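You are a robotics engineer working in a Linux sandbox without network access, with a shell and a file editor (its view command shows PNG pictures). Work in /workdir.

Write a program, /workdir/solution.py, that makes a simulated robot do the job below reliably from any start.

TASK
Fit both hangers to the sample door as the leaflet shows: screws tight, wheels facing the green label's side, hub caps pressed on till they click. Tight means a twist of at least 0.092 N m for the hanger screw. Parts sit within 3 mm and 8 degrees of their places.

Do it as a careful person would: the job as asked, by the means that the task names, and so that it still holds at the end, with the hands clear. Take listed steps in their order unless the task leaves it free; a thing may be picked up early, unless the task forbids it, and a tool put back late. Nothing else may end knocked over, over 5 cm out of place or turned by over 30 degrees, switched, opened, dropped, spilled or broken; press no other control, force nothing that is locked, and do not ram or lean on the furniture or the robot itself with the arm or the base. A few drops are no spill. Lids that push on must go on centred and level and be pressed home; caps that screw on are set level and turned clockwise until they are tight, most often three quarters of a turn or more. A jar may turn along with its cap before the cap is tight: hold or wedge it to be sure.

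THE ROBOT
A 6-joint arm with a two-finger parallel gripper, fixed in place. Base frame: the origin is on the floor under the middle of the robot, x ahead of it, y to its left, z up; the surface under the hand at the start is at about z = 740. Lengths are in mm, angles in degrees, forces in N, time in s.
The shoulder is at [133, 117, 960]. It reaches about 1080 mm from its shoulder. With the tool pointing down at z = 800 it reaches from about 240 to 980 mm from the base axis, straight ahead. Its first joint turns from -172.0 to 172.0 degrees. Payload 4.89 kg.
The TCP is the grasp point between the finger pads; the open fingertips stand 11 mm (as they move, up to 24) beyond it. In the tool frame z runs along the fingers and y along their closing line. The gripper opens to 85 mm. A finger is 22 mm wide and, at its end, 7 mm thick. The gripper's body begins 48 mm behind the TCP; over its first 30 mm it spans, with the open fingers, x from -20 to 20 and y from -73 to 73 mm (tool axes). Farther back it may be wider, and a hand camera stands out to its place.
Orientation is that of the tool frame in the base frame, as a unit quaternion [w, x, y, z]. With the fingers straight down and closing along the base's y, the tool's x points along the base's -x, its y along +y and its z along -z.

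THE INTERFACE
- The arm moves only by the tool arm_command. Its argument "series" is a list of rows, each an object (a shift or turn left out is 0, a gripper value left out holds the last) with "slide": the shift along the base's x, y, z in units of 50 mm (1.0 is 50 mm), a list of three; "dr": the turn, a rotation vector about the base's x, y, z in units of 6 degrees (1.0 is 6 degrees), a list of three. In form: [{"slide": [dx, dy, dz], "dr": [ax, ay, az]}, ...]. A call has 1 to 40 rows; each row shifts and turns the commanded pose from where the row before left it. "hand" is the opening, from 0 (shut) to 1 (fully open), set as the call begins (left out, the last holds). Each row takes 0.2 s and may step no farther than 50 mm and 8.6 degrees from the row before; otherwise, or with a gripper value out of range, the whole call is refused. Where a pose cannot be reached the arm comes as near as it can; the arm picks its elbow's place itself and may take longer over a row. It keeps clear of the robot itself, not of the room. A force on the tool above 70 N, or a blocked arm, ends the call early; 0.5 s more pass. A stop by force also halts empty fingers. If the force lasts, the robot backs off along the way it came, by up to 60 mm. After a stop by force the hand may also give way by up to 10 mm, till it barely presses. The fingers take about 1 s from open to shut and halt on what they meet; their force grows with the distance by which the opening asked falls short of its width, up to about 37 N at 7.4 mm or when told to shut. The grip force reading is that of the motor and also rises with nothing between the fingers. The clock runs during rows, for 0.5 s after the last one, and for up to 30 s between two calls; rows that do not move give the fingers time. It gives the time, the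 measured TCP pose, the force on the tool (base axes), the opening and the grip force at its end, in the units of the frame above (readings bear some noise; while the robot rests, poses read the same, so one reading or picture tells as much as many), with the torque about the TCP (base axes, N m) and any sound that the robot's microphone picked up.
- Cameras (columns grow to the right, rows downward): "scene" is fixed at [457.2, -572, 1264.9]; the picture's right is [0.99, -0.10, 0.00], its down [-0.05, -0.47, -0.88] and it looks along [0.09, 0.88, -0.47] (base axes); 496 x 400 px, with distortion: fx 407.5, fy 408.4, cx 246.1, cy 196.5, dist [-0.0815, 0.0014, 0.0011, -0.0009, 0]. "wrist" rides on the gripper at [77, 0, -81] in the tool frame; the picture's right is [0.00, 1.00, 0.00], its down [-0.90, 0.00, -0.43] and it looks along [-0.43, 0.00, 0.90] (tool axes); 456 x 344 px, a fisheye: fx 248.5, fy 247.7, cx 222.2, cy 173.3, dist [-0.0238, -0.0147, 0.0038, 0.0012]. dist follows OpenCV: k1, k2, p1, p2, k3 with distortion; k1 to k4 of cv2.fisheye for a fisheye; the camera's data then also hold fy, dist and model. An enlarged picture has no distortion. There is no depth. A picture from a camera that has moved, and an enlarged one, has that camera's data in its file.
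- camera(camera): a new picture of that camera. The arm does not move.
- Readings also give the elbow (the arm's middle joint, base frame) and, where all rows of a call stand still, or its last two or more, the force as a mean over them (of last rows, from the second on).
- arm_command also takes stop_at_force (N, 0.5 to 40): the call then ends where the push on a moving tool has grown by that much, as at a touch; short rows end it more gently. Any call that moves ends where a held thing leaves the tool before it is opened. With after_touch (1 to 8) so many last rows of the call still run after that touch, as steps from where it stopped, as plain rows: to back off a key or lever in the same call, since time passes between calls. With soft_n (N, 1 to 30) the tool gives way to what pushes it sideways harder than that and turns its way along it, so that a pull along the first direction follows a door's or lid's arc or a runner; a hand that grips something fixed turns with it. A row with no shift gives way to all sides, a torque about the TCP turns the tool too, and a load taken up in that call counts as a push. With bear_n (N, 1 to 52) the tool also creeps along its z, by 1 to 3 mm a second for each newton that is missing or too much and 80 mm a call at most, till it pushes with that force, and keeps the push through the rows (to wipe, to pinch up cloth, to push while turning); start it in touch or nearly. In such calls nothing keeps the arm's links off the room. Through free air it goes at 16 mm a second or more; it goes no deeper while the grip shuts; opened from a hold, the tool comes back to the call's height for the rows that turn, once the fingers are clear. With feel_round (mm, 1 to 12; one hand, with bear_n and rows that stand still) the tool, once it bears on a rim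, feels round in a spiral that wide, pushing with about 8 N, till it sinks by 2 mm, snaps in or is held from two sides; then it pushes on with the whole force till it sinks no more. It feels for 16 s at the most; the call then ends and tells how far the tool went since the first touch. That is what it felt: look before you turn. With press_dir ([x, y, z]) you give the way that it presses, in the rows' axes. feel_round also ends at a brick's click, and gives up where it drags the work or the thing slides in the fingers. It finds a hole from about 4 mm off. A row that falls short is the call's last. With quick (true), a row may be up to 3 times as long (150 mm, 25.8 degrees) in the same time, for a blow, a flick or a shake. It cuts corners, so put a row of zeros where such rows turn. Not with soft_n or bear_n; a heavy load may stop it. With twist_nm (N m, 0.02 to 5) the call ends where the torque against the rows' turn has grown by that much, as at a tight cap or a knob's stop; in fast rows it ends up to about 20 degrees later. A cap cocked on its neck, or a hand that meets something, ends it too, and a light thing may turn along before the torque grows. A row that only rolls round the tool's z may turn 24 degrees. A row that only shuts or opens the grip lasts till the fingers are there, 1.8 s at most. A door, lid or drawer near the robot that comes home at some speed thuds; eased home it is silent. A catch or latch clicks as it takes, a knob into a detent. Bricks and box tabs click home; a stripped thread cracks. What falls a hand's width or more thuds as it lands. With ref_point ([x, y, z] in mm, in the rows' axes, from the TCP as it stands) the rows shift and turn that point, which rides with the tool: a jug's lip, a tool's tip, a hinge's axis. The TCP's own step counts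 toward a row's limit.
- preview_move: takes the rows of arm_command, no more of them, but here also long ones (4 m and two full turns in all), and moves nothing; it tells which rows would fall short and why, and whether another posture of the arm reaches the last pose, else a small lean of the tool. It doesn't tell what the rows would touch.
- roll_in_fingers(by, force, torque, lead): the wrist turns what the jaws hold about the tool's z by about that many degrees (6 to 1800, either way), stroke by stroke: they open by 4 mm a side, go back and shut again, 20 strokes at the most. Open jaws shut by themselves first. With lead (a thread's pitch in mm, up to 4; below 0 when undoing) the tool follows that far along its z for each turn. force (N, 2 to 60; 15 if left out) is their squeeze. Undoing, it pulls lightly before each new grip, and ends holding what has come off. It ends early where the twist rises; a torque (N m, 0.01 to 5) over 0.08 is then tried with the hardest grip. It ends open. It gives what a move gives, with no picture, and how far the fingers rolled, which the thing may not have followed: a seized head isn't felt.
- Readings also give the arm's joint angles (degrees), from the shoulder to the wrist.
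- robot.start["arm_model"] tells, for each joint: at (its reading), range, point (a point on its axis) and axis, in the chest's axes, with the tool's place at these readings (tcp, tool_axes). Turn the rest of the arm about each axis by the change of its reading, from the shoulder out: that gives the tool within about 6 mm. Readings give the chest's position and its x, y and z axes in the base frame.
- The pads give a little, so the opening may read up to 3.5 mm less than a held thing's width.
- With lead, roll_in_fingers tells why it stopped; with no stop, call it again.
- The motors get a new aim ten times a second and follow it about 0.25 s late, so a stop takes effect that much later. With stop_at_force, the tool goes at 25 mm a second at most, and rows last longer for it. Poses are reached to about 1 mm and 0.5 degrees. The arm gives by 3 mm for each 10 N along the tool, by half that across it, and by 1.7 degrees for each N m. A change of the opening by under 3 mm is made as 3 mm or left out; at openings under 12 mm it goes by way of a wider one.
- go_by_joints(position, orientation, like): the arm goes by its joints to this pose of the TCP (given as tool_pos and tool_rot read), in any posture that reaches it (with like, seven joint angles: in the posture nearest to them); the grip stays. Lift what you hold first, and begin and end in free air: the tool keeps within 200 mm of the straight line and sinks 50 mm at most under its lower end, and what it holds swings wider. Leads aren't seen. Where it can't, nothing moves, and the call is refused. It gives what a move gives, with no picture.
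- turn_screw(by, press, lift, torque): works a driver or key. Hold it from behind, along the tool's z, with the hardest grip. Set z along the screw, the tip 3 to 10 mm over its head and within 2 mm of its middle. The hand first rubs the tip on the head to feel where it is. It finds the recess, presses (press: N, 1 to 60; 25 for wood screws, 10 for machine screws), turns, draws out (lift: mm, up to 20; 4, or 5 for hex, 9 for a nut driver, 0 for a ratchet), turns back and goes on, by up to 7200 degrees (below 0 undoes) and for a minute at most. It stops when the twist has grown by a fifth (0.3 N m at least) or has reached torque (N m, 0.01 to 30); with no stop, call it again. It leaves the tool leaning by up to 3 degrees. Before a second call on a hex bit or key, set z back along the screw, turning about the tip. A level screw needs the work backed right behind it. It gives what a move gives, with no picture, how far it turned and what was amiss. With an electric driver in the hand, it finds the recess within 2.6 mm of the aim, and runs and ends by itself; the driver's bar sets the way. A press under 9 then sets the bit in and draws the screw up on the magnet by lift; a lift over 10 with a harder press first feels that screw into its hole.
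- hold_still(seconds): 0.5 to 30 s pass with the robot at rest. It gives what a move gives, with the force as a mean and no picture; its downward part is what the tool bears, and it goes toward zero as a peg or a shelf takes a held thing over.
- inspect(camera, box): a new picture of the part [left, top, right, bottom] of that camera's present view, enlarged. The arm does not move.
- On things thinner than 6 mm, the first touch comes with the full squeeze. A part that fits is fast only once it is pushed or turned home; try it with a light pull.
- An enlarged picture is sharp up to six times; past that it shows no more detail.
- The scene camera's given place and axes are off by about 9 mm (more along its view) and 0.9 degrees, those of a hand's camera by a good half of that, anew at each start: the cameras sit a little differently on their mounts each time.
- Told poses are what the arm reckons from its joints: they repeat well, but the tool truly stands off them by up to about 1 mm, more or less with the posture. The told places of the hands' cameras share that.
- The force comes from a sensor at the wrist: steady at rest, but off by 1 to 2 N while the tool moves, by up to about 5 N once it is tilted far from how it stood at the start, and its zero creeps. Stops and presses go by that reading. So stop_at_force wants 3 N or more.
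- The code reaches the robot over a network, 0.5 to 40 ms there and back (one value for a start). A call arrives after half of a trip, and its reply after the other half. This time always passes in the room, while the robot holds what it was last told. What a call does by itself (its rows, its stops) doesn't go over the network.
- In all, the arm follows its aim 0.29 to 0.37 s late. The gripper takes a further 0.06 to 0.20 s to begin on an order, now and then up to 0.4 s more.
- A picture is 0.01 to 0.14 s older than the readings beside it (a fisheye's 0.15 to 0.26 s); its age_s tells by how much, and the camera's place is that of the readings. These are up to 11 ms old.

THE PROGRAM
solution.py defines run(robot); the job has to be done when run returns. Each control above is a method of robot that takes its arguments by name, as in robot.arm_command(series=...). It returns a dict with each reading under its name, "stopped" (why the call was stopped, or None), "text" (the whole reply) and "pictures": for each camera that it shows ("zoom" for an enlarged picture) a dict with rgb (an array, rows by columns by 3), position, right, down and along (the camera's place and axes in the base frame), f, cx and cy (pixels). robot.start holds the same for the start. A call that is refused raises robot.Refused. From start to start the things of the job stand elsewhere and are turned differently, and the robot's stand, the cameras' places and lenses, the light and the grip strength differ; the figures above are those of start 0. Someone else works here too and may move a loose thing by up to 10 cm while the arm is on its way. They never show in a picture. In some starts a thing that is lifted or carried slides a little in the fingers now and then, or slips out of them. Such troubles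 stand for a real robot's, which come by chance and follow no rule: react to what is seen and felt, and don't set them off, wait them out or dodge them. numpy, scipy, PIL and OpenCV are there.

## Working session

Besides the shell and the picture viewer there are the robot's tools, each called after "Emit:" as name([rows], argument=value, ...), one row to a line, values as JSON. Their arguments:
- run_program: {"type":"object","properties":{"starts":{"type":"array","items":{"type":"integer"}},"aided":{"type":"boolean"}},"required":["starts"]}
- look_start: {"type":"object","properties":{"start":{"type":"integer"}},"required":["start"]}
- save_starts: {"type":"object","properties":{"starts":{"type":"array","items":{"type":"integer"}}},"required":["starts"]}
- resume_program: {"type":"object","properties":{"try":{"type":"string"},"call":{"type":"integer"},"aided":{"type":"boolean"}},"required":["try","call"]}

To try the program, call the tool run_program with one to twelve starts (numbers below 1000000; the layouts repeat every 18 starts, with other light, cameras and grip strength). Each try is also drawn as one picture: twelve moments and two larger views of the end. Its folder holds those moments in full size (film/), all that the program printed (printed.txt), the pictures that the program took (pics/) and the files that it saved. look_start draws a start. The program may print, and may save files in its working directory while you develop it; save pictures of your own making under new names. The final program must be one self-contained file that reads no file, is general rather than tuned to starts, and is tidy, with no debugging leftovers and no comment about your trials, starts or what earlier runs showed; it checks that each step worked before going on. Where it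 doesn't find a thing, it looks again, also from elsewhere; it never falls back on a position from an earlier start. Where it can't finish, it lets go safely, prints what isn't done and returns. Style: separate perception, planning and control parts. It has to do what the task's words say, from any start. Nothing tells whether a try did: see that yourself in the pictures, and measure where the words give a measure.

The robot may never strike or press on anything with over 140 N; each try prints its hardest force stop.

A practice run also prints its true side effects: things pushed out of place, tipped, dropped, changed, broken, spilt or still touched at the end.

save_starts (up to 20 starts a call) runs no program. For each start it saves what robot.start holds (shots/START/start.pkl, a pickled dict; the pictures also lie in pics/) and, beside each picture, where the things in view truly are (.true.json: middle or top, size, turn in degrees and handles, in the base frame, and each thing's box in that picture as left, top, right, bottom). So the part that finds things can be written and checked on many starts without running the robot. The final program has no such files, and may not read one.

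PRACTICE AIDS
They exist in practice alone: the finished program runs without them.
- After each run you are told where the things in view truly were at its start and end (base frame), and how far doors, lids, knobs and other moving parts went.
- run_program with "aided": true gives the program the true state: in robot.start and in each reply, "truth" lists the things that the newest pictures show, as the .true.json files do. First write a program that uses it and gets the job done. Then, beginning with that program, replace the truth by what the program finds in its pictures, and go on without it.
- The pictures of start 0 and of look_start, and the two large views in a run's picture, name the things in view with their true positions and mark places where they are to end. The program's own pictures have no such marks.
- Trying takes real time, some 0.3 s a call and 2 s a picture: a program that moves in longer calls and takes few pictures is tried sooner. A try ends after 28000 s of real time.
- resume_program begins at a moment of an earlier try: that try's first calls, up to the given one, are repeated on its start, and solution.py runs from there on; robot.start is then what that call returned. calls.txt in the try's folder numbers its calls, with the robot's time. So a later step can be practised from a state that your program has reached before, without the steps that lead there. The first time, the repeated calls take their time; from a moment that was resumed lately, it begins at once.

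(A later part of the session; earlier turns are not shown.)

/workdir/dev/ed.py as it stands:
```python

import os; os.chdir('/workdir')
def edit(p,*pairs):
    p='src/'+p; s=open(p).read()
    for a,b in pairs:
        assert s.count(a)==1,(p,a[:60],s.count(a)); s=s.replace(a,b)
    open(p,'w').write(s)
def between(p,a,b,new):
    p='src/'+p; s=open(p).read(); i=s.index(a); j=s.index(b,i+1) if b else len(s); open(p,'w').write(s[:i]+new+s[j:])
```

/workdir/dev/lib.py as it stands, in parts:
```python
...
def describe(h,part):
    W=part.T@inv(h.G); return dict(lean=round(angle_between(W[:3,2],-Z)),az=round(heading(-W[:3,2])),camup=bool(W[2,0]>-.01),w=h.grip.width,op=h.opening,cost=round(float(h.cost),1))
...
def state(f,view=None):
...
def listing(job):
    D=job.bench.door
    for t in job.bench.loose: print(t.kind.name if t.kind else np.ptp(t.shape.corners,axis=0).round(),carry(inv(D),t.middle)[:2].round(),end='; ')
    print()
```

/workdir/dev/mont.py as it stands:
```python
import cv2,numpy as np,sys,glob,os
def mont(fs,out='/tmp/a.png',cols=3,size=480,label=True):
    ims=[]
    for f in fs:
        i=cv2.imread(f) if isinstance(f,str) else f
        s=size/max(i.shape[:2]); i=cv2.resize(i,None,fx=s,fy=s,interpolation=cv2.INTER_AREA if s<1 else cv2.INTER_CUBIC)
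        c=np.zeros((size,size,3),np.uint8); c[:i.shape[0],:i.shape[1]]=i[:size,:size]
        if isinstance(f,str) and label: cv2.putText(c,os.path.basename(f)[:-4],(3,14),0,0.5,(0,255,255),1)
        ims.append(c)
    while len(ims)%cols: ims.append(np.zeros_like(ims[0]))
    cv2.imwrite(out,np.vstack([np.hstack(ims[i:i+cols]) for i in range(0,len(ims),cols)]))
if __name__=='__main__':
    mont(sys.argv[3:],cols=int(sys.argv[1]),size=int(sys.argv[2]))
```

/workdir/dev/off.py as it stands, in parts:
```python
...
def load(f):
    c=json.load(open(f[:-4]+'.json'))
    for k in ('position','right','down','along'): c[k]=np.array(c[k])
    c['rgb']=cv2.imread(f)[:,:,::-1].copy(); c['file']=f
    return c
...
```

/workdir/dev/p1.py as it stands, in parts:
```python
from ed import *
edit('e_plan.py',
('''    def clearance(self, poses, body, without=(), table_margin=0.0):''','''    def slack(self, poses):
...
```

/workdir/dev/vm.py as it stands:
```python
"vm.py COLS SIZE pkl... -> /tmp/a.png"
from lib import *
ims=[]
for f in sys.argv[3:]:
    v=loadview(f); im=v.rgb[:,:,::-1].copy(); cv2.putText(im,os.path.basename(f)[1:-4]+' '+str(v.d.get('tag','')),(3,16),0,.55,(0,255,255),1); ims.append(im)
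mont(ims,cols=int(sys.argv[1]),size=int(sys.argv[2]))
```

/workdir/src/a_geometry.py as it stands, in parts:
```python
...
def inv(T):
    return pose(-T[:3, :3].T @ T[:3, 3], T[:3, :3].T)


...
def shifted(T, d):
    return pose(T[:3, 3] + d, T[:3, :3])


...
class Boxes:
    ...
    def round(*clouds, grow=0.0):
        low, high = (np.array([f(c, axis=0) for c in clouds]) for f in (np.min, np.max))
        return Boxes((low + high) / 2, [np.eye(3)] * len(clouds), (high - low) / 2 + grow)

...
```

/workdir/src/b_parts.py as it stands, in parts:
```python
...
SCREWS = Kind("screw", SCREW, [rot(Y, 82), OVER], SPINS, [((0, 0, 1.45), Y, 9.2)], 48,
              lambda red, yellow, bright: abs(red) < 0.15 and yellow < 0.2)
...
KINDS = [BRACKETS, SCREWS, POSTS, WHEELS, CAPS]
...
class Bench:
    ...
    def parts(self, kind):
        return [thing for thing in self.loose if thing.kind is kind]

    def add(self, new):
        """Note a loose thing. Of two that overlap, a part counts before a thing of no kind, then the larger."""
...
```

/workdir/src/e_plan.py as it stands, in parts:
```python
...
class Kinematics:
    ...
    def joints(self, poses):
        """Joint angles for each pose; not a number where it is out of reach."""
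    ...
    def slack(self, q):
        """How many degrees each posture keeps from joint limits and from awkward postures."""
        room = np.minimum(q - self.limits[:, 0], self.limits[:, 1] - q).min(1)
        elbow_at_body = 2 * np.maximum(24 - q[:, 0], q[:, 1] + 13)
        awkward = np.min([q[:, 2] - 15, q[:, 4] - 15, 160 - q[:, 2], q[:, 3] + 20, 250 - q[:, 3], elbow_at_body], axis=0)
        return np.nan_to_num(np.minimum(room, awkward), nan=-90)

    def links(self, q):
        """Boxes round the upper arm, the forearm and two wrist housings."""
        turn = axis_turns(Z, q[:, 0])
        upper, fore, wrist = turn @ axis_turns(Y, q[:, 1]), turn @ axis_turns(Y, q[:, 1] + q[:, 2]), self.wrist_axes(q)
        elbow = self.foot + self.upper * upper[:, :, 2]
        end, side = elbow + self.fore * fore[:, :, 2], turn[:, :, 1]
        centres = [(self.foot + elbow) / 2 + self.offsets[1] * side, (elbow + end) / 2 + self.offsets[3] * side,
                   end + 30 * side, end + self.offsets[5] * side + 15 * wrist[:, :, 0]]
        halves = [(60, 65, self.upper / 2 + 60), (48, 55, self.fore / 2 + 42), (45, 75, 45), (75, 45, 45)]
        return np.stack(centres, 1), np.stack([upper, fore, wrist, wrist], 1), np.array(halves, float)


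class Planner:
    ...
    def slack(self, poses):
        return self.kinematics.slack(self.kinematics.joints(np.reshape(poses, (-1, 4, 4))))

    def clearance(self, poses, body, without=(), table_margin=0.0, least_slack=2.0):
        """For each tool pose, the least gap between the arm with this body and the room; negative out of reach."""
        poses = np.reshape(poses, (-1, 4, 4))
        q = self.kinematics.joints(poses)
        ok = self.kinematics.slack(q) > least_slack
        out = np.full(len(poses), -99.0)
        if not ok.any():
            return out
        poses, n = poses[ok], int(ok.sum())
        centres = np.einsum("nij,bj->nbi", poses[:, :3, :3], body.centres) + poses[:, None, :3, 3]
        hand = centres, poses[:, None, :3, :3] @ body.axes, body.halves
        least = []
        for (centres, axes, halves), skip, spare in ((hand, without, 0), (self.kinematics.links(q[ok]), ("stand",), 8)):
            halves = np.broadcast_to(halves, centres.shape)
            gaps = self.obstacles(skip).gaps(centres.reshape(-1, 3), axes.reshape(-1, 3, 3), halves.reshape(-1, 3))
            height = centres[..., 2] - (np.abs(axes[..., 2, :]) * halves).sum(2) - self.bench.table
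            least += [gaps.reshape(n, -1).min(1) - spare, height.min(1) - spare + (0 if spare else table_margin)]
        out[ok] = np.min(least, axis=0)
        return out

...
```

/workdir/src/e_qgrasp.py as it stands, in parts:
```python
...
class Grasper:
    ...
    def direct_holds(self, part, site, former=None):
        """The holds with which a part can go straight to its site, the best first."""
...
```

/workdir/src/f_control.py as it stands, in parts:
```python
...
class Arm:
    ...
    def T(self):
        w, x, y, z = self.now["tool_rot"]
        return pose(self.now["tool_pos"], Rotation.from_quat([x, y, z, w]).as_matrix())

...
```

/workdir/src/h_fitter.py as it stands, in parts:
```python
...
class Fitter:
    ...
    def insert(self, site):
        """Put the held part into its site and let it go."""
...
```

```bash
cd /workdir; awk '/==== fit the right bracket.s right screw/{c++} c>=1' runs/049_start59/log.txt | cut -c1-230 | grep -v identify | head -60
```

```text
[553] ==== fit the right bracket's right screw
[562] lie screw [(64, 0.62), (-8, 0.25)]
[562] holds screw [-297.  125.  -98.] 4 {'lean': 12, 'az': -36, 'camup': True, 'w': 9.2, 'op': 21.2, 'cost': 6.2} staging ({'lean': 45, 'az': 144, 'camup': True, 'w': 9.2, 'op': 21.2, 'cost': 0.5}, [ 486.13, -311.29,  744.84], 0.0
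[566] last look [0.22 0.28 0.  ] -0.1 [ 0.55 82.63]
[571] table -0.22 rise 1.06
[573] gripped 8.8 [-0.33 -0.76  0.1 ]
[576] in hand [0.53 0.51 0.51] 0 [([0.2, 0. ], 0.0), ([0.2, 0.1], -0.9), ([ 0.2, -0.7], 0.1)]
[594] lie screw [(55, 0.59), (12, 0.38)]
[594] holds screw [-234.  166.  -98.] 6 {'lean': 52, 'az': 152, 'camup': True, 'w': 9.2, 'op': 21.2, 'cost': 2.3} staging None
[599] last look [ 0.17 -0.58  0.  ] -3.8 [ 0.57 82.43]
[617] gripped 0.0 [-22.91  -0.26  18.02]
[619] SETBACK the fingers missed a screw None [] at [-239.  183.  -27.]
[619] ==== fit the right bracket's right screw
[628] lie screw [(59, 0.61), (12, 0.37)]
[628] holds screw [-235.  165.  -98.] 6 {'lean': 52, 'az': 150, 'camup': True, 'w': 9.2, 'op': 21.2, 'cost': 2.4} staging None
[633] last look [ 0.13 -0.03  0.  ] -0.2 [ 0.55 82.89]
[651] gripped 0.0 [-23.04   0.07  17.25]
[653] SETBACK the fingers missed a screw None [] at [-239.  183.  -27.]
[653] ==== fit the right bracket's right screw
[662] lie screw [(61, 0.62), (2, 0.32)]
[662] holds screw [-235.  165.  -98.] 6 {'lean': 52, 'az': 150, 'camup': True, 'w': 9.2, 'op': 21.2, 'cost': 2.4} staging None
[667] last look [ 0.17 -0.1   0.  ] -1.9 [ 0.57 82.88]
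[685] gripped 0.0 [-23.07  -0.1   16.74]
[687] SETBACK the fingers missed a screw None [] at [-240.  183.  -28.]
[687] ==== fit the right bracket's right screw
[696] lie screw [(57, 0.6), (3, 0.32)]
[696] holds screw [-235.  165.  -98.] 6 {'lean': 52, 'az': 150, 'camup': True, 'w': 9.2, 'op': 21.2, 'cost': 2.4} staging None
[701] last look [ 0.02 -0.12  0.  ] 0.2 [ 0.55 82.49]
[719] gripped 0.0 [-22.97   0.46  17.41]
[721] SETBACK the fingers missed a screw None [] at [-239.  183.  -27.]
[721] ==== fit the right bracket's right screw
[725] scan [-175.   45.  -94.] 270 317
[729] scan [ -75. -175.  -94.] 32 47
[733] scan [-95. -35. -94.] 2 15
[738] examined [ 490. -313.  740.] [('screw', [ 491., -316.])]
[738] scan [-235.  165.  -94.] 13 13
[747] lie screw [(62, 0.62), (-3, 0.28)]
[747] holds screw [-235.  165.  -98.] 6 {'lean': 52, 'az': 150, 'camup': True, 'w': 9.2, 'op': 21.2, 'cost': 2.4} staging None
[752] last look [0.1  0.02 0.  ] -1.6 [ 0.56 82.82]
[770] gripped 0.0 [-24.52  -0.88  18.72]
[772] SETBACK the fingers missed a screw None [] at [-240.  183.  -28.]
[772] ==== fit the right bracket's right screw
[781] lie screw [(61, 0.62), (13, 0.38)]
[781] holds screw [-235.  165.  -98.] 6 {'lean': 52, 'az': 150, 'camup': True, 'w': 9.2, 'op': 21.2, 'cost': 2.4} staging None
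[786] last look [ 0.09 -0.29  0.  ] -2.0 [ 0.57 82.85]
[804] gripped 0.0 [-22.97   0.31  17.76]
[806] SETBACK the fingers missed a screw None [] at [-239.  183.  -27.]
[806] ==== fit the right bracket's right screw
[815] lie screw [(59, 0.61), (13, 0.38)]
[815] holds screw [-235.  165.  -98.] 6 {'lean': 52, 'az': 150, 'camup': True, 'w': 9.2, 'op': 21.2, 'cost': 2.4} staging None
[820] last look [-0.16 -0.02  0.  ] -0.4 [ 0.54 82.44]
[838] gripped 0.0 [-23.93  -0.21  18.26]
[840] SETBACK the fingers missed a screw None [] at [-240.  183.  -28.]
[840] ==== fit the right bracket's right screw
[849] lie screw [(62, 0.62), (10, 0.36)]
[849] holds screw [-235.  165.  -98.] 6 {'lean': 52, 'az': 150, 'camup': True, 'w': 9.2, 'op': 21.2, 'cost': 2.4} staging None
[854] last look [0.1  0.21 0.  ] -1.4 [ 0.55 82.45]
[872] gripped 0.0 [-23.12  -0.41  18.27]
[874] SETBACK the fingers missed a screw None [] at [-239.  183.  -27.]
[874] ==== fit the right bracket's right screw
```

```bash
cd /workdir && awk '/==== fit the right bracket.s right screw/{c++} c>=1' runs/049_start65/log.txt | cut -c1-200 | grep -v -E "identify|scan |astray|examined" | head -70; grep -n -B7 "missed a screw" runs/049_start{62,70,65}/log.txt | grep -E "gripped|table|last look|holds" | cut -c1-220
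```

```text
[1441] ==== fit the right bracket's right screw
[1451] lie screw [(-15, 0.23), (-29, 0.12)]
[1817] holds screw [-474.   74. -100.] 0 [] staging None
[1817] rough 2044 {'lean': 0, 'az': 54, 'camup': True, 'w': 10.0, 'op': 22.0, 'cost': 0.7} shoves 0
[1823] last look [-0.11  1.25  0.  ] -0.0 [ 0.59 82.87]
[1826] SETBACK the hand met something at a screw None [] at [-472.   73.  -30.]
[1826] ==== fit the right bracket's right screw
[2307] SETBACK no screw is to be seen None [] at [340. 162. 200.]
[2307] ==== fit the right bracket's right screw
[2737] holds screw [-473.   73. -100.] 0 [] staging None
[2737] rough 2052 {'lean': 0, 'az': -150, 'camup': True, 'w': 10.0, 'op': 22.0, 'cost': 0.8} shoves 0
[2743] last look [-1.78  0.37  0.  ] 0.4 [ 0.59 82.15]
[2746] SETBACK the hand met something at a screw None [] at [-472.   74.  -29.]
[2746] ==== fit the right bracket's right screw
[3266] SETBACK no screw is to be seen None [] at [324. 108. 193.]
[3266] ==== fit the right bracket's right screw
[3764] SETBACK no screw is to be seen None [] at [ 272. -123.  143.]
[3764] STOPPED all tries to fit the right bracket's right screw failed
[3764] real 4584 cpu 1484
runs/049_start62/log.txt-82-[284] holds screw [-41.  59. -98.] 0 [] staging None
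runs/049_start62/log.txt-84-[290] last look [ 0.59 -0.01  0.  ] -0.5 [ 0.59 80.89]
runs/049_start62/log.txt-85-[295] table -0.17 rise 1.56
runs/049_start62/log.txt-86-[297] gripped 0.0 [-0.98 -0.21  2.5 ]
runs/049_start70/log.txt-68-[201] holds screw [108. 131. -98.] 2 {'lean': 12, 'az': 4, 'camup': True, 'w': 9.2, 'op': 21.2, 'cost': 5.9} staging ({'lean': 31, 'az': -176, 'camup': True, 'w': 9.2, 'op': 21.2, 'cost': 1.6}
runs/049_start70/log.txt-69-[207] last look [ 0.38 -0.02  0.  ] 3.1 [ 0.61 81.74]
runs/049_start70/log.txt-70-[211] table 0.09 rise 1.09
runs/049_start70/log.txt-71-[213] gripped 0.0 [ 0.15  0.22 -0.2 ]
runs/049_start65/log.txt-101-[320] gripped 9.0 [-0.03 -0.01 -0.13]
runs/049_start65/log.txt-104-[340] holds screw [-395.  105.  -98.] 6 {'lean': 52, 'az': 1, 'camup': True, 'w': 9.2, 'op': 21.2, 'cost': 1.4} staging None
runs/049_start65/log.txt-105-[344] last look [-0.33 -0.03  0.  ] -0.6 [ 0.42 82.67]
runs/049_start65/log.txt-106-[348] table -0.44 rise 1.04
runs/049_start65/log.txt-107-[350] gripped 0.0 [0.18 0.44 0.37]
```

```bash
cd /workdir && sed -n '102,175p' runs/049_start65/log.txt | cut -c1-170 | grep -v -E "scan |identify" | head -50; sed -n '/^ *34[0-9]\b/,/^ *35[3]\b/p' runs/049_start65/calls.txt | cut -c1-150 | head -16; ls runs/049_start65/o0[3-9]* | head -40 | xargs -n1 basename | tr '\n' ' '
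```

```text
[323] in hand [0.64 0.66 0.66] 0 [([ 0.6, -0. ], 0.0), ([0.7, 0. ], 0.3), ([-0.4,  8.2], -11.1)]
[340] lie screw [(39, 0.49), (-13, 0.22)]
[340] holds screw [-395.  105.  -98.] 6 {'lean': 52, 'az': 1, 'camup': True, 'w': 9.2, 'op': 21.2, 'cost': 1.4} staging None
[344] last look [-0.33 -0.03  0.  ] -0.6 [ 0.42 82.67]
[348] table -0.44 rise 1.04
[350] gripped 0.0 [0.18 0.44 0.37]
[352] SETBACK the fingers missed a screw None [] at [-395.   86.  -28.]
[352] ==== fit the right bracket's left screw
[361] lie screw [(44, 0.52), (-5, 0.27)]
[361] holds screw [-314.  171.  -98.] 2 {'lean': 12, 'az': -15, 'camup': True, 'w': 9.2, 'op': 21.2, 'cost': 6.1} staging ({'lean': 45, 'az': -15, 'camup': True, 'w': 9.2
[365] last look [-0.05  1.17  0.  ] -0.5 [ 0.49 81.89]
[373] table -0.54 rise 1.06
[375] gripped 9.0 [ 0.07  0.1  -0.01]
[378] in hand [0.55 0.53 0.56] 0 [([-0.2, -0. ], 0.0), ([-0.2, -0. ], -0.2), ([ 0. , 11.8], 10.4)]
[395] examined [437. 121. 741.] [([32.,  8., 11.], [436., 122.])]
[396] examined [ 740. -112.  741.] [([ 30., 121.,  30.], [ 762., -113.])]
[409] astray screw [436. 122. 741.] 0.0 [436.43 121.88 735.16] [0. 0. 1.]
[418] astray screw [622.  88. 741.] 0.0 [621.5   87.68 735.16] [0. 0. 1.]
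[439] examined [621.  90. 741.] [([ 46., 108.,  30.], [620.,  89.])]
[488] astray screw [620.  89. 741.] 0.22 [630.8   42.31 759.63] [-0.95  0.05 -0.29]
[497] astray screw [636. 230. 741.] 0.3 [640.29 243.37 743.11] [-1.    0.03  0.07]
[506] astray screw [686. 224. 846.] 0.15 [668.01 232.64 859.4 ] [-1.   -0.07 -0.03]
[515] astray screw [736. 229. 741.] 0.35 [740.2  212.85 739.06] [-1.   -0.    0.09]
[524] astray screw [ 636. -112.  741.] 0.43 [ 610.08 -114.04  744.37] [-0.98 -0.02  0.18]
[533] astray screw [686. 314. 846.] 0.17 [667.47 266.45 872.48] [-0.99  0.05  0.16]
[542] astray screw [ 762. -113.  741.] 0.31 [ 714.87 -114.57  756.32] [-0.98  0.04 -0.19]
[547] examined [758. 219. 741.] []
[552] astray screw [686. 404. 846.] 0.16 [668.96 454.82 857.91] [-0.98  0.19 -0.08]
[561] astray screw [636. 490. 741.] 0.2 [643.93 503.95 742.85] [-0.99 -0.01  0.13]
[570] astray screw [686. 494. 846.] 0.16 [668.1  480.33 859.46] [-1.   -0.05  0.01]
[579] astray screw [736. 489. 741.] 0.22 [734.45 503.04 748.9 ] [-0.99 -0.12  0.08]
[588] astray screw [590. 643. 741.] 0.2 [600.75 633.43 765.09] [-0.94 -0.04 -0.34]
[588] holds screw [-474.   75.  -99.] 0 [] staging None
[588] rough 4 {'lean': 0, 'az': -83, 'camup': True, 'w': 22.0, 'op': 34.0, 'cost': 3.5} shoves 0
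[594] last look [2.15 0.59 0.  ] 4.3 [ 0.31 80.37]
[594] SETBACK a screw has been moved None [] at [-474.   83.  -26.]
[594] ==== fit the right bracket's left screw
[603] examined [437.  61. 741.] []
[620] astray screw [686. 314. 846.] 0.0 [685.72 314.46 839.96] [0. 0. 1.]
[629] astray screw [686. 224. 846.] 0.16 [668.2  237.99 859.19] [-0.99  0.1  -0.02]
[638] astray screw [736. 229. 741.] 0.23 [740.49 212.22 737.54] [-0.98  0.02  0.21]
340 526.5 s inspect
341 527.9 s preview_move
342 532.8 s arm_command
343 533.8 s hold_still
344 533.8 s inspect
345 535.1 s arm_command
346 537.2 s arm_command
347 539.2 s arm_command
348 540.2 s hold_still
349 541.1 s arm_command
350 542.4 s arm_command
351 543.7 s arm_command
352 546.0 s arm_command
353 546.2 s preview_move
o0301.jpg o0314.jpg o0323.jpg o0344.jpg o0365.jpg o0378.jpg o0409.jpg o0418.jpg o0488.jpg o0497.jpg o0506.jpg o0515.jpg o0524.jpg o0533.jpg o0542.jpg o0552.jpg o0561.jpg o0570.jpg o0579.jpg o0588.jpg o0594.jpg o0620.jpg o0629.jpg o0638.jpg o0647.jpg o0656.jpg o0725.jpg o0734.jpg o0743.jpg o0752.jpg o0761.jpg o0770.jpg o0779.jpg o0788.jpg o0797.jpg o0806.jpg o0815.jpg o0824.jpg o0829.jpg o0867.jpg 
```

```bash
cd /workdir && for s in 049_start62 049_start70 048_start60 048_start43 048_start51; do echo "# $s"; grep -B6 -A14 "fingers missed" runs/$s/log.txt | grep -E "holds|last look|gripped|missed|lie " | cut -c1-130; done
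```

```text
# 049_start62
[284] lie screw [(65, 0.65), (-9, 0.25)]
[284] holds screw [-41.  59. -98.] 0 [] staging None
[290] last look [ 0.59 -0.01  0.  ] -0.5 [ 0.59 80.89]
[297] gripped 0.0 [-0.98 -0.21  2.5 ]
[299] SETBACK the fingers missed a screw None [] at [-37.  64. -28.]
[309] lie screw [(67, 0.64), (-8, 0.25)]
[309] holds screw [-29. 150. -98.] 6 {'lean': 12, 'az': -29, 'camup': True, 'w': 9.2, 'op': 21.2, 'cost': 5.3} staging ({'lean': 4
[314] last look [ 0.17 -0.78  0.  ] -4.0 [ 0.55 82.58]
[320] gripped 8.8 [ 0.01 -0.03  0.03]
[341] lie screw [(54, 0.59), (7, 0.34)]
[341] holds screw [126. 147. -98.] 8 {'lean': 52, 'az': 117, 'camup': True, 'w': 9.2, 'op': 21.2, 'cost': 1.3} staging None
[345] last look [0.83 0.36 0.  ] 2.0 [ 0.56 82.46]
[353] gripped 8.8 [ 0.05  0.26 -0.09]
# 049_start70
[201] lie screw [(67, 0.63), (-6, 0.26)]
[201] holds screw [108. 131. -98.] 2 {'lean': 12, 'az': 4, 'camup': True, 'w': 9.2, 'op': 21.2, 'cost': 5.9} staging ({'lean': 31,
[207] last look [ 0.38 -0.02  0.  ] 3.1 [ 0.61 81.74]
[213] gripped 0.0 [ 0.15  0.22 -0.2 ]
[215] SETBACK the fingers missed a screw None [] at [109. 128. -25.]
[224] lie screw [(62, 0.6), (-5, 0.27)]
[224] holds screw [-52.  75. -98.] 0 [] staging ({'lean': 31, 'az': 134, 'camup': True, 'w': 9.2, 'op': 21.2, 'cost': 1.4}, [584.3
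[228] last look [-0.02  0.07  0.  ] 0.6 [ 0.6  81.57]
[234] gripped 8.7 [ 0.42 -0.11  0.01]
[260] lie screw [(63, 0.63), (10, 0.36)]
[260] holds screw [ 64. 146. -98.] 6 {'lean': 52, 'az': 149, 'camup': True, 'w': 9.2, 'op': 21.2, 'cost': 1.3} staging None
[265] last look [0.78 0.83 0.  ] 1.0 [ 0.59 82.86]
# 048_start60
[247] lie screw [(47, 0.55), (-4, 0.27)]
[247] holds screw [-90.  93. -98.] 6 {'lean': 52, 'az': 154, 'camup': True, 'w': 9.2, 'op': 21.2, 'cost': 1.3} staging None
[252] last look [0.2  0.19 0.  ] -0.2 [ 0.65 82.07]
[259] gripped 0.0 [-0.09 -0.19 -0.29]
[261] SETBACK the fingers missed a screw None [] at [-82. 110. -28.]
[272] lie screw [(53, 0.58), (3, 0.32)]
[272] holds screw [-131.  156.  -98.] 6 {'lean': 52, 'az': 164, 'camup': True, 'w': 9.2, 'op': 21.2, 'cost': 1.4} staging None
[277] last look [ 0.01 -0.16  0.  ] 0.2 [ 0.59 82.16]
[284] gripped 8.7 [-0.28 -0.17  0.06]
# 048_start43
[374] lie screw [(51, 0.55), (10, 0.36)]
[374] holds screw [-203.  150.  -98.] 2 {'lean': 12, 'az': 10, 'camup': True, 'w': 9.2, 'op': 21.2, 'cost': 6.4} staging ({'lean':
[378] last look [0.02 0.1  0.  ] 0.0 [ 0.52 86.31]
[390] gripped 0.0 [-0.33  0.   -0.43]
[392] SETBACK the fingers missed a screw None [] at [-201.  139.  -24.]
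[411] lie screw [(51, 0.55), (1, 0.31)]
[411] holds screw [-163.  226.  -98.] 2 {'lean': 12, 'az': 3, 'camup': True, 'w': 9.2, 'op': 21.2, 'cost': 6.4} staging ({'lean': 
[415] last look [ 0.09 -0.75  0.  ] -0.4 [ 0.5  82.03]
[422] gripped 8.8 [-0.09 -0.57 -0.05]
[442] lie screw [(52, 0.57), (4, 0.33)]
[442] holds screw [  5. 127. -98.] 6 {'lean': 52, 'az': 89, 'camup': True, 'w': 9.2, 'op': 21.2, 'cost': 1.3} staging None
[446] last look [1.56 0.21 0.  ] 0.9 [ 0.49 82.85]
[457] gripped 8.8 [0.21 0.34 0.28]
# 048_start51
[810] lie cap [(126, 0.77), (5, 0.33), (61, 0.62)]
[810] holds cap [228.  75. -96.] 236 {'lean': 38, 'az': 179, 'camup': True, 'w': 16, 'op': 28.0, 'cost': 1.7} staging None
[816] last look [-0.09 -0.25  0.  ] 0.0 [ 0.72 96.88]
[824] gripped 0.0 [ 0.26  0.09 -0.36]
[826] SETBACK the fingers missed a cap None ['heard: snap'] at [228.  83. -25.]
[849] lie cap [(132, 0.78), (10, 0.35), (71, 0.67)]
[849] holds cap [285.  76. -96.] 274 {'lean': 38, 'az': 180, 'camup': True, 'w': 16, 'op': 28.0, 'cost': 1.7} staging None
[854] last look [ 0.11 -0.48  0.  ] 0.0 [ 0.72 96.75]
[862] gripped 16.0 [ 0.19  0.29 -0.04]
```

```bash
cd /workdir && ls runs/049_start65/v05[12]*.pkl runs/049_start65/o18[12]*; python dev/vm.py 3 480 $(ls runs/049_start65/v05[12]*.pkl | tail -3) >/dev/null; cp /tmp/a.png /tmp/b.png; python dev/mont.py 3 480 runs/049_start65/o0524.jpg runs/049_start65/o0594.jpg runs/049_start65/o1823.jpg; python -c "
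import cv2,numpy as np
a,b=cv2.imread('/tmp/a.png'),cv2.imread('/tmp/b.png'); cv2.imwrite('/tmp/a.png',np.vstack([b,a]))"; grep -n -E "examined \[ 6[0-9][0-9]\. -1[01]|identify \[ 6[0-9][0-9]\. -1[01]" runs/049_start65/log.txt | cut -c1-170 | head; grep -A4 -E "^\[18(23)\]" runs/049_start65/log.txt | cut -c1-150; sed -n '/^ *1824\b/,/^ *1826\b/p' runs/049_start65/calls.txt
```

```text
runs/049_start65/o1817.jpg
runs/049_start65/o1823.jpg
runs/049_start65/v0510.pkl
runs/049_start65/v0511.pkl
runs/049_start65/v0515.pkl
runs/049_start65/v0519.pkl
runs/049_start65/v0520.pkl
runs/049_start65/v0524.pkl
runs/049_start65/v0528.pkl
runs/049_start65/v0529.pkl
41:[97] identify [ 636. -112.] [21. 23.] True {'screw': 0.01, 'post': 0.16, 'wheel': 0.0}
42:[97] identify [ 636. -112.] [21. 23.] False {'screw': 0, 'post': 0.22, 'wheel': 0.0}
43:[97] examined [ 635. -110.  741.] [([40., 44., 30.], [ 636., -112.])]
352:[1355] identify [ 632. -115.] [25. 39.] True {'screw': 0.11, 'post': 0.3}
353:[1355] identify [ 632. -115.] [25. 39.] False {'screw': 0.27, 'post': 0.37}
354:[1355] examined [ 632. -114.  741.] [([48., 77., 30.], [ 632., -115.])]
391:[1456] identify [ 633. -111.] [25. 20.] True {'screw': 0.17, 'post': 0.2, 'wheel': 0.0}
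392:[1456] identify [ 633. -111.] [25. 20.] False {'screw': 0, 'post': 0.31, 'wheel': 0.0}
393:[1456] examined [ 635. -111.  741.] [([48., 39., 30.], [ 633., -111.])]
435:[1637] identify [ 633. -114.] [25. 25.] True {'screw': 0.31, 'post': 0.24, 'wheel': 0.0}
[1823] last look [-0.11  1.25  0.  ] -0.0 [ 0.59 82.87]
[1826] SETBACK the hand met something at a screw None [] at [-472.   73.  -30.]
[1826] ==== fit the right bracket's right screw
[1831] examined [757. 217. 741.] []
[1832] identify [436. 173.] [5. 4.] True {'screw': 0, 'post': 0}
1824 2822.5 s arm_command
1825 2824.1 s arm_command
1826 2825.8 s arm_command
```

View /tmp/a.png

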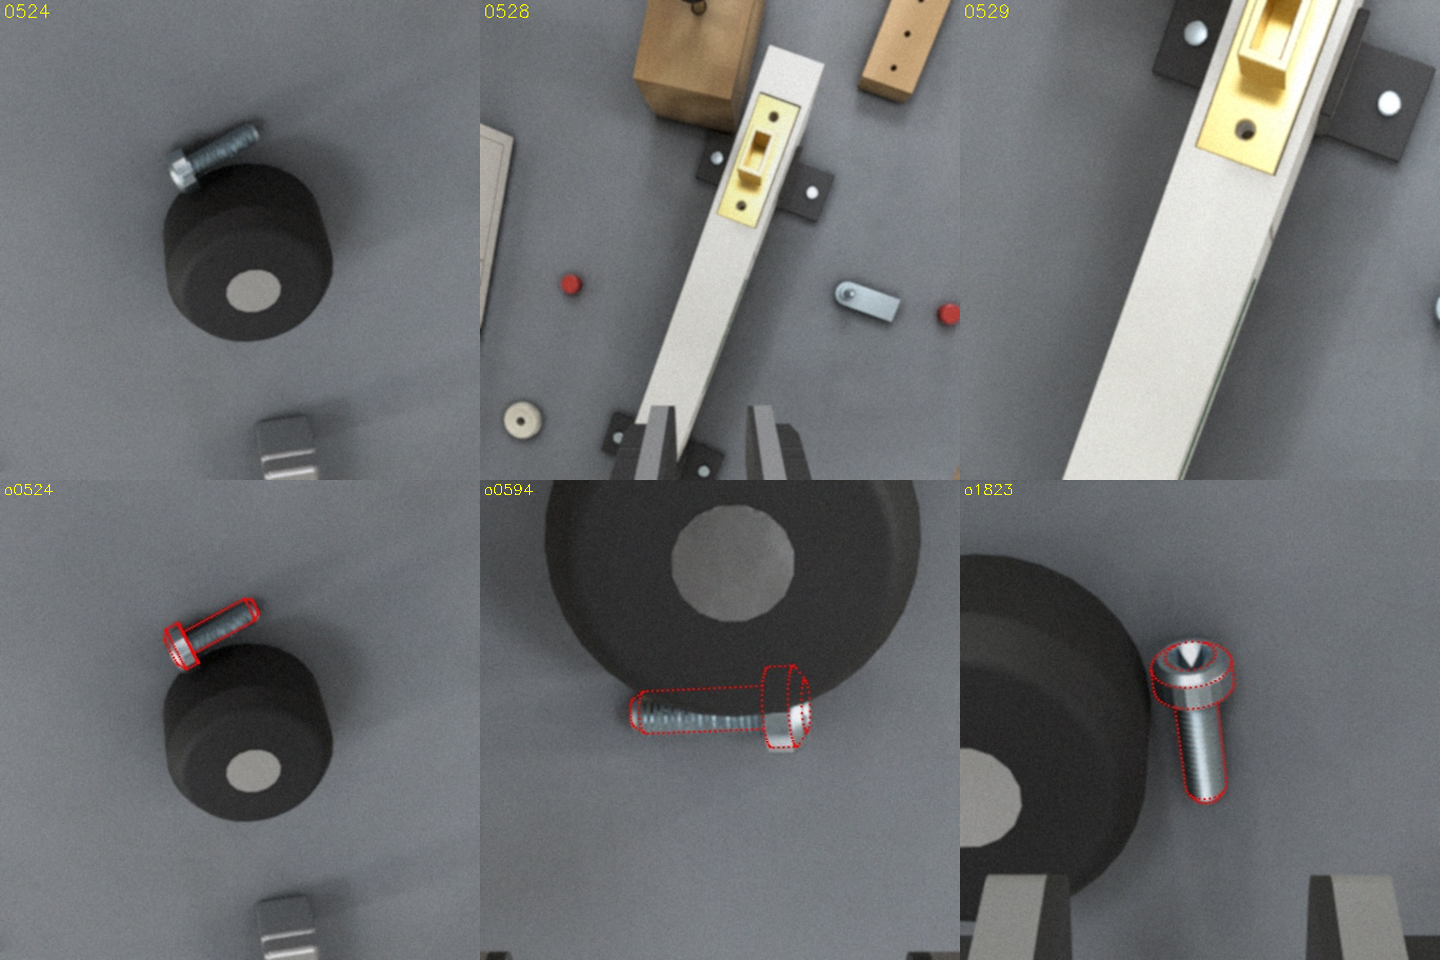

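```bash
cd /workdir && python - <<'E'
import json,glob
seen={}
for f in sorted(glob.glob('shots/*/pics/*.true.json')):
    d=json.load(open(f)); d=d if isinstance(d,list) else d.get('things',d)
    for t in d:
        if any(k in t['name'] for k in ('stop','screw block','handle','pull')) : seen.setdefault(t['name'],[]).append(t)
for k,v in seen.items(): print(k,len(v),v[0])
print({t['name'] for f in glob.glob('shots/*/pics/*.true.json') for t in (lambda d:d if isinstance(d,list) else d.get('things',d))(json.load(open(f)))})
E
python dev/vm.py 4 400 runs/049_start65/v0{484,488,520,524,538,542,1346,1355}.pkl 2>/dev/null || ls runs/049_start65/v04[78]*.pkl runs/049_start65/v05[34]*.pkl
```

```text
screw block 18 {'name': 'screw block', 'centre': [620.0, -10.0, 750.0], 'size': [100.0, 40.0, 20.0], 'yaw': -90.0, 'tilt': 0, 'foot_top_z': [740.0, 760.0], 'box': [286, 275, 321, 323]}
rubber door stop 14 {'name': 'rubber door stop', 'centre': [635.0, -210.0, 750.0], 'size': [38.0, 38.0, 21.0], 'yaw': -90.0, 'tilt': 0, 'foot_top_z': [740.0, 761.0], 'box': [328, 378, 357, 408]}
pull handle 10 {'name': 'pull handle', 'centre': [760.0, -210.0, 750.0], 'size': [112.0, 16.0, 21.0], 'yaw': -2.0, 'tilt': 0, 'foot_top_z': [740.0, 761.0], 'box': [385, 371, 464, 395]}
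{'axle post', 'hanger screw', 'fittings box left lid wing', 'hub cap', 'hanger bracket', 'way bar (green end pushed in: it drives in; red: o', 'rubber door stop', 'fittings box lid flap', 'electric cross screwdriver shaft', 'pull handle', 'nylon wheel', 'screw block', 'tool block', 'electric cross screwdriver'}
runs/049_start65/v0471.pkl
runs/049_start65/v0475.pkl
runs/049_start65/v0479.pkl
runs/049_start65/v0483.pkl
runs/049_start65/v0484.pkl
runs/049_start65/v0488.pkl
runs/049_start65/v0533.pkl
runs/049_start65/v0537.pkl
runs/049_start65/v0538.pkl
runs/049_start65/v0542.pkl
runs/049_start65/v0546.pkl
runs/049_start65/v0547.pkl
runs/049_start65/v0548.pkl
```

```bash
cd /workdir && python dev/vm.py 3 480 runs/049_start65/v0{484,488,520,538,542,537}.pkl
```

```text
(no output)
```

View /tmp/a.png

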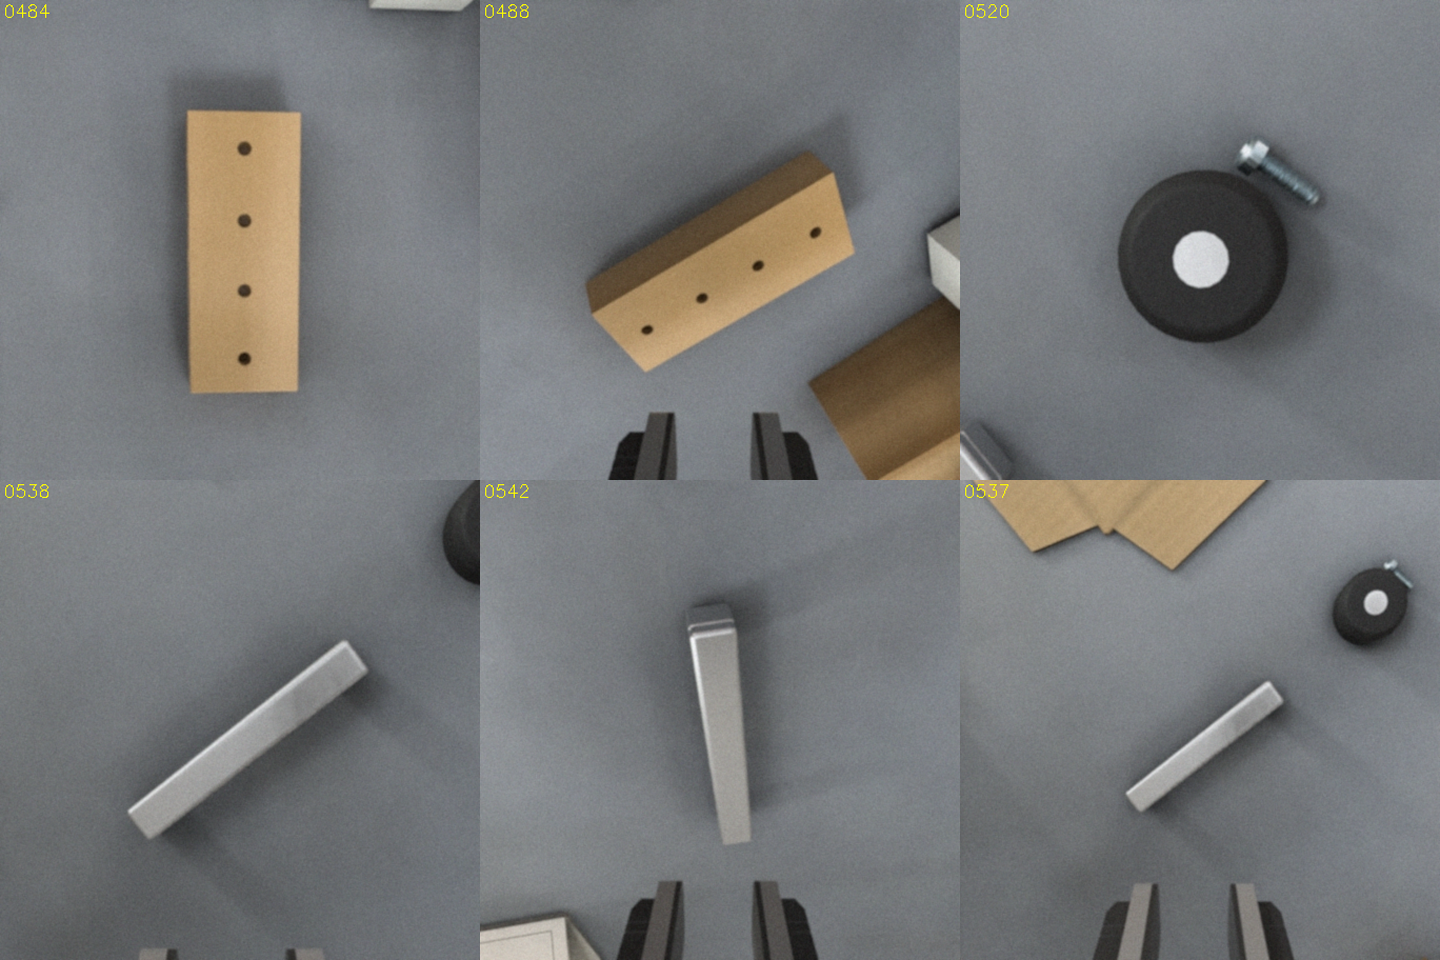

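```bash
cd /workdir && cat > /tmp/t7.py <<'E'
import sys; sys.path.insert(0,'/workdir/dev')
from lib import *
job=state('/workdir/runs/049_start59/s0653.pkl'); b=job.bench; g=job.fitter.grasper; P=job.rig.planner; listing(job)
part=b.parts(SCREWS)[0]; site=[s for s in job.sites if s.kind is SCREWS][3]
H=g.direct_holds(part,site)
for h in H:
    W=part.T@inv(h.G); print(describe(h,part),W[:3,3],P.kinematics.joints(np.array([shifted(W,[0,0,50]),W])).round().tolist(),P.slack(W))
W=part.T@inv(H[0].G); np.save('/tmp/W.npy',W); print(P.kinematics.links(P.kinematics.joints(W[None]))[0])
print(job.rig.arm.now['joint angles'],job.rig.arm.now['text'][:600])
E
python /tmp/t7.py; grep -h "SETBACK" runs/049_start59/log.txt | head -7 | cut -c1-200
```

```text
post [184. 193.]; wheel [101. 154.]; cap [97. 79.]; post [-66. 103.]; wheel [-180.  -70.]; cap [-363.  103.]; [ 23. 127.  28.] [-472.  -78.]; [44. 39. 30.] [-472.   48.]; [113.  56.  30.] [-272.   62.]; screw [-235.  165.]; 
{'lean': 52, 'az': 150, 'camup': True, 'w': 9.2, 'op': 21.2, 'cost': 2.4} [ 475.15 -304.44  764.75] [[-64.0, 41.0, 146.0, 234.0, 64.0, 157.0], [-64.0, 53.0, 144.0, 243.0, 64.0, 157.0]] [7.09]
{'lean': 52, 'az': 150, 'camup': True, 'w': 9.2, 'op': 16.2, 'cost': 3.6} [ 475.15 -304.44  764.75] [[-64.0, 41.0, 146.0, 234.0, 64.0, 157.0], [-64.0, 53.0, 144.0, 243.0, 64.0, 157.0]] [7.09]
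{'lean': 12, 'az': 150, 'camup': True, 'w': 9.2, 'op': 21.2, 'cost': 6.4} [ 482.42 -308.64  767.14] [[-53.0, 19.0, 127.0, 158.0, 85.0, 157.0], [-53.0, 27.0, 128.0, 166.0, 85.0, 157.0]] [17.73]
{'lean': 12, 'az': 150, 'camup': True, 'w': 9.2, 'op': 16.2, 'cost': 7.6} [ 482.42 -308.64  767.14] [[-53.0, 19.0, 127.0, 158.0, 85.0, 157.0], [-53.0, 27.0, 128.0, 166.0, 85.0, 157.0]] [17.73]
{'lean': 12, 'az': 150, 'camup': False, 'w': 9.2, 'op': 21.2, 'cost': 8.2} [ 482.42 -308.64  767.14] [[-53.0, 19.0, 127.0, 158.0, 85.0, -23.0], [-53.0, 27.0, 128.0, 166.0, 85.0, -23.0]] [31.56]
{'lean': 12, 'az': 150, 'camup': False, 'w': 9.2, 'op': 16.2, 'cost': 9.4} [ 482.42 -308.64  767.14] [[-53.0, 19.0, 127.0, 158.0, 85.0, -23.0], [-53.0, 27.0, 128.0, 166.0, 85.0, -23.0]] [31.56]
[[[ 257.87  -91.95 1088.69]
  [ 189.82 -251.96 1029.18]
  [ 186.62 -192.58  840.99]
  [ 284.66 -156.48  851.9 ]]]
[-63.9, 41.6, 0.0, 146.2, 234.9, 64.3, 157.9] time: 1007.9
tool_pos: [476.0, -304.6, 814.7]
tool_rot: [0.116, 0.867, -0.235, 0.424]
contact_force: [-1.3, 1.8, -0.2]
torque: [-0.19, -0.15, -0.06]
opening: 20.8
gripper_force: 0.0
joint angles: [-63.9, 41.6, 0.0, 146.2, 234.9, 64.3, 157.9]
elbow: [189.9, -250.0, 1278.2]
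joints allow a turn about the tool's z of: [10.0, -330.0]
chest position: [-0.1, 0.0, 960.0]
chest axes: [[1.0, 0.0, 0.0], [0.0, 1.0, 0.0], [0.0, 0.0, 1.0]]
[119] SETBACK a move was cut short stopped in row 10: the held thing left the tool; the commanded pose is now the measured one [] at [ 116. -103.  -11.]
[152] SETBACK a move was cut short stopped in row 6: the held thing left the tool; the commanded pose is now the measured one [] at [ 128. -108.   83.]
[189] SETBACK a bracket slid in the fingers None [] at [ 113. -137.  -25.]
[193] SETBACK a move was cut short stopped in row 6: the held thing left the tool; the commanded pose is now the measured one ['heard: thud'] at [114. -95. 151.]
[275] SETBACK a move was cut short stopped in row 29: the held thing left the tool; the commanded pose is now the measured one [] at [ -71. -100.  -16.]
[457] SETBACK a move was cut short stopped in row 5: the held thing left the tool; the commanded pose is now the measured one ['heard: thud'] at [21. 35. 73.]
[619] SETBACK the fingers missed a screw None [] at [-239.  183.  -27.]
```

```bash
cd /workdir && cat > /tmp/t8.py <<'E'
import sys; sys.path.insert(0,'/workdir/dev')
from lib import *
done=set()
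for d in sorted(glob.glob('/workdir/runs/04[5789]_start*'))[::-1]:
    s=int(d.split('start')[1])%18; S=sorted(glob.glob(d+'/s[0-9]*.pkl'))
    if s in done or not S: continue
    done.add(s); job=state(S[0]); b=job.bench; g=job.fitter.grasper; out=[]
    for kind in KINDS:
        for part,site in zip(b.parts(kind),[x for x in job.sites if x.kind is kind]):
            H=g.direct_holds(part,site); out.append(kind.name[0]+(f'{H[0].cost:.0f}' if H else '-'))
    print(s,*out)
E
python /tmp/t8.py | sort -n > /tmp/old.txt
python - <<'E'
import sys; sys.path.insert(0,'dev')
from ed import *
edit('e_plan.py',('''        """Boxes round the upper arm, the forearm and two wrist housings."""''','''        """Two sets of boxes: round the upper arm and the forearm, and round two wrist housings."""'''),
('''        centres = [(self.foot + elbow) / 2 + self.offsets[1] * side, (elbow + end) / 2 + self.offsets[3] * side,
                   end + 30 * side, end + self.offsets[5] * side + 15 * wrist[:, :, 0]]
        halves = [(60, 65, self.upper / 2 + 60), (48, 55, self.fore / 2 + 42), (45, 75, 45), (75, 45, 45)]
        return np.stack(centres, 1), np.stack([upper, fore, wrist, wrist], 1), np.array(halves, float)
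''','''        limbs = [(self.foot + elbow) / 2 + self.offsets[1] * side, (elbow + end) / 2 + self.offsets[3] * side]
        housings = [end + 30 * side, end + self.offsets[5] * side + 15 * wrist[:, :, 0]]
        return ((np.stack(limbs, 1), np.stack([upper, fore], 1), [(60, 65, self.upper / 2 + 60), (48, 55, self.fore / 2 + 42)]),
                (np.stack(housings, 1), np.stack([wrist, wrist], 1), [(45, 75, 45), (75, 45, 45)]))
'''),
('''        least = []
        for (centres, axes, halves), skip, spare in ((hand, without, 0), (self.kinematics.links(q[ok]), ("stand",), 8)):
''','''        (limbs, wrist), least = self.kinematics.links(q[ok]), []
        for (centres, axes, halves), skip, spare in ((hand, without, 0), (limbs, ("stand",), 8), (wrist, (), 8)):
'''))
E
python /tmp/t8.py | sort -n > /tmp/new.txt; wc -l /tmp/old.txt; diff /tmp/old.txt /tmp/new.txt; sed -i 's/; print(P.kinematics.links.*//; $d' /tmp/t7.py; python /tmp/t7.py | tail -n +2 | cut -c1-90
```

```text
18 /tmp/old.txt
3c3
< 2 b0 b0 s7 s5 s1 s5 p1 p1 w1 w1 c1 c1
---
> 2 b0 b0 s- s5 s1 s5 p1 p1 w1 w1 c1 c2
5c5
< 4 b-0 b0 s1 s2 s3 s5 p- p- w1 w1 c1 c1
---
> 4 b-0 b0 s1 s6 s3 s5 p- p- w1 w1 c1 c1
7c7
< 6 b2 b0 s1 s1 s1 s- p1 p- w1 w1 c- c2
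---
> 6 b2 b0 s1 s5 s1 s- p1 p- w1 w1 c- c3
16,17c16,17
< 15 b0 b2 s2 s1 s5 s5 p1 p1 w1 w1 c1 c1
< 16 b2 b0 s5 s- s6 s2 p1 p2 w1 w1 c1 c1
---
> 15 b0 b2 s5 s1 s5 s5 p1 p1 w1 w1 c1 c1
> 16 b2 b0 s5 s- s6 s5 p1 p2 w1 w1 c1 c1
{'lean': 12, 'az': 150, 'camup': True, 'w': 9.2, 'op': 21.2, 'cost': 6.4} [ 482.42 -308.64
{'lean': 12, 'az': 150, 'camup': True, 'w': 9.2, 'op': 16.2, 'cost': 7.6} [ 482.42 -308.64
{'lean': 12, 'az': 150, 'camup': False, 'w': 9.2, 'op': 21.2, 'cost': 8.2} [ 482.42 -308.6
{'lean': 12, 'az': 150, 'camup': False, 'w': 9.2, 'op': 16.2, 'cost': 9.4} [ 482.42 -308.6
```

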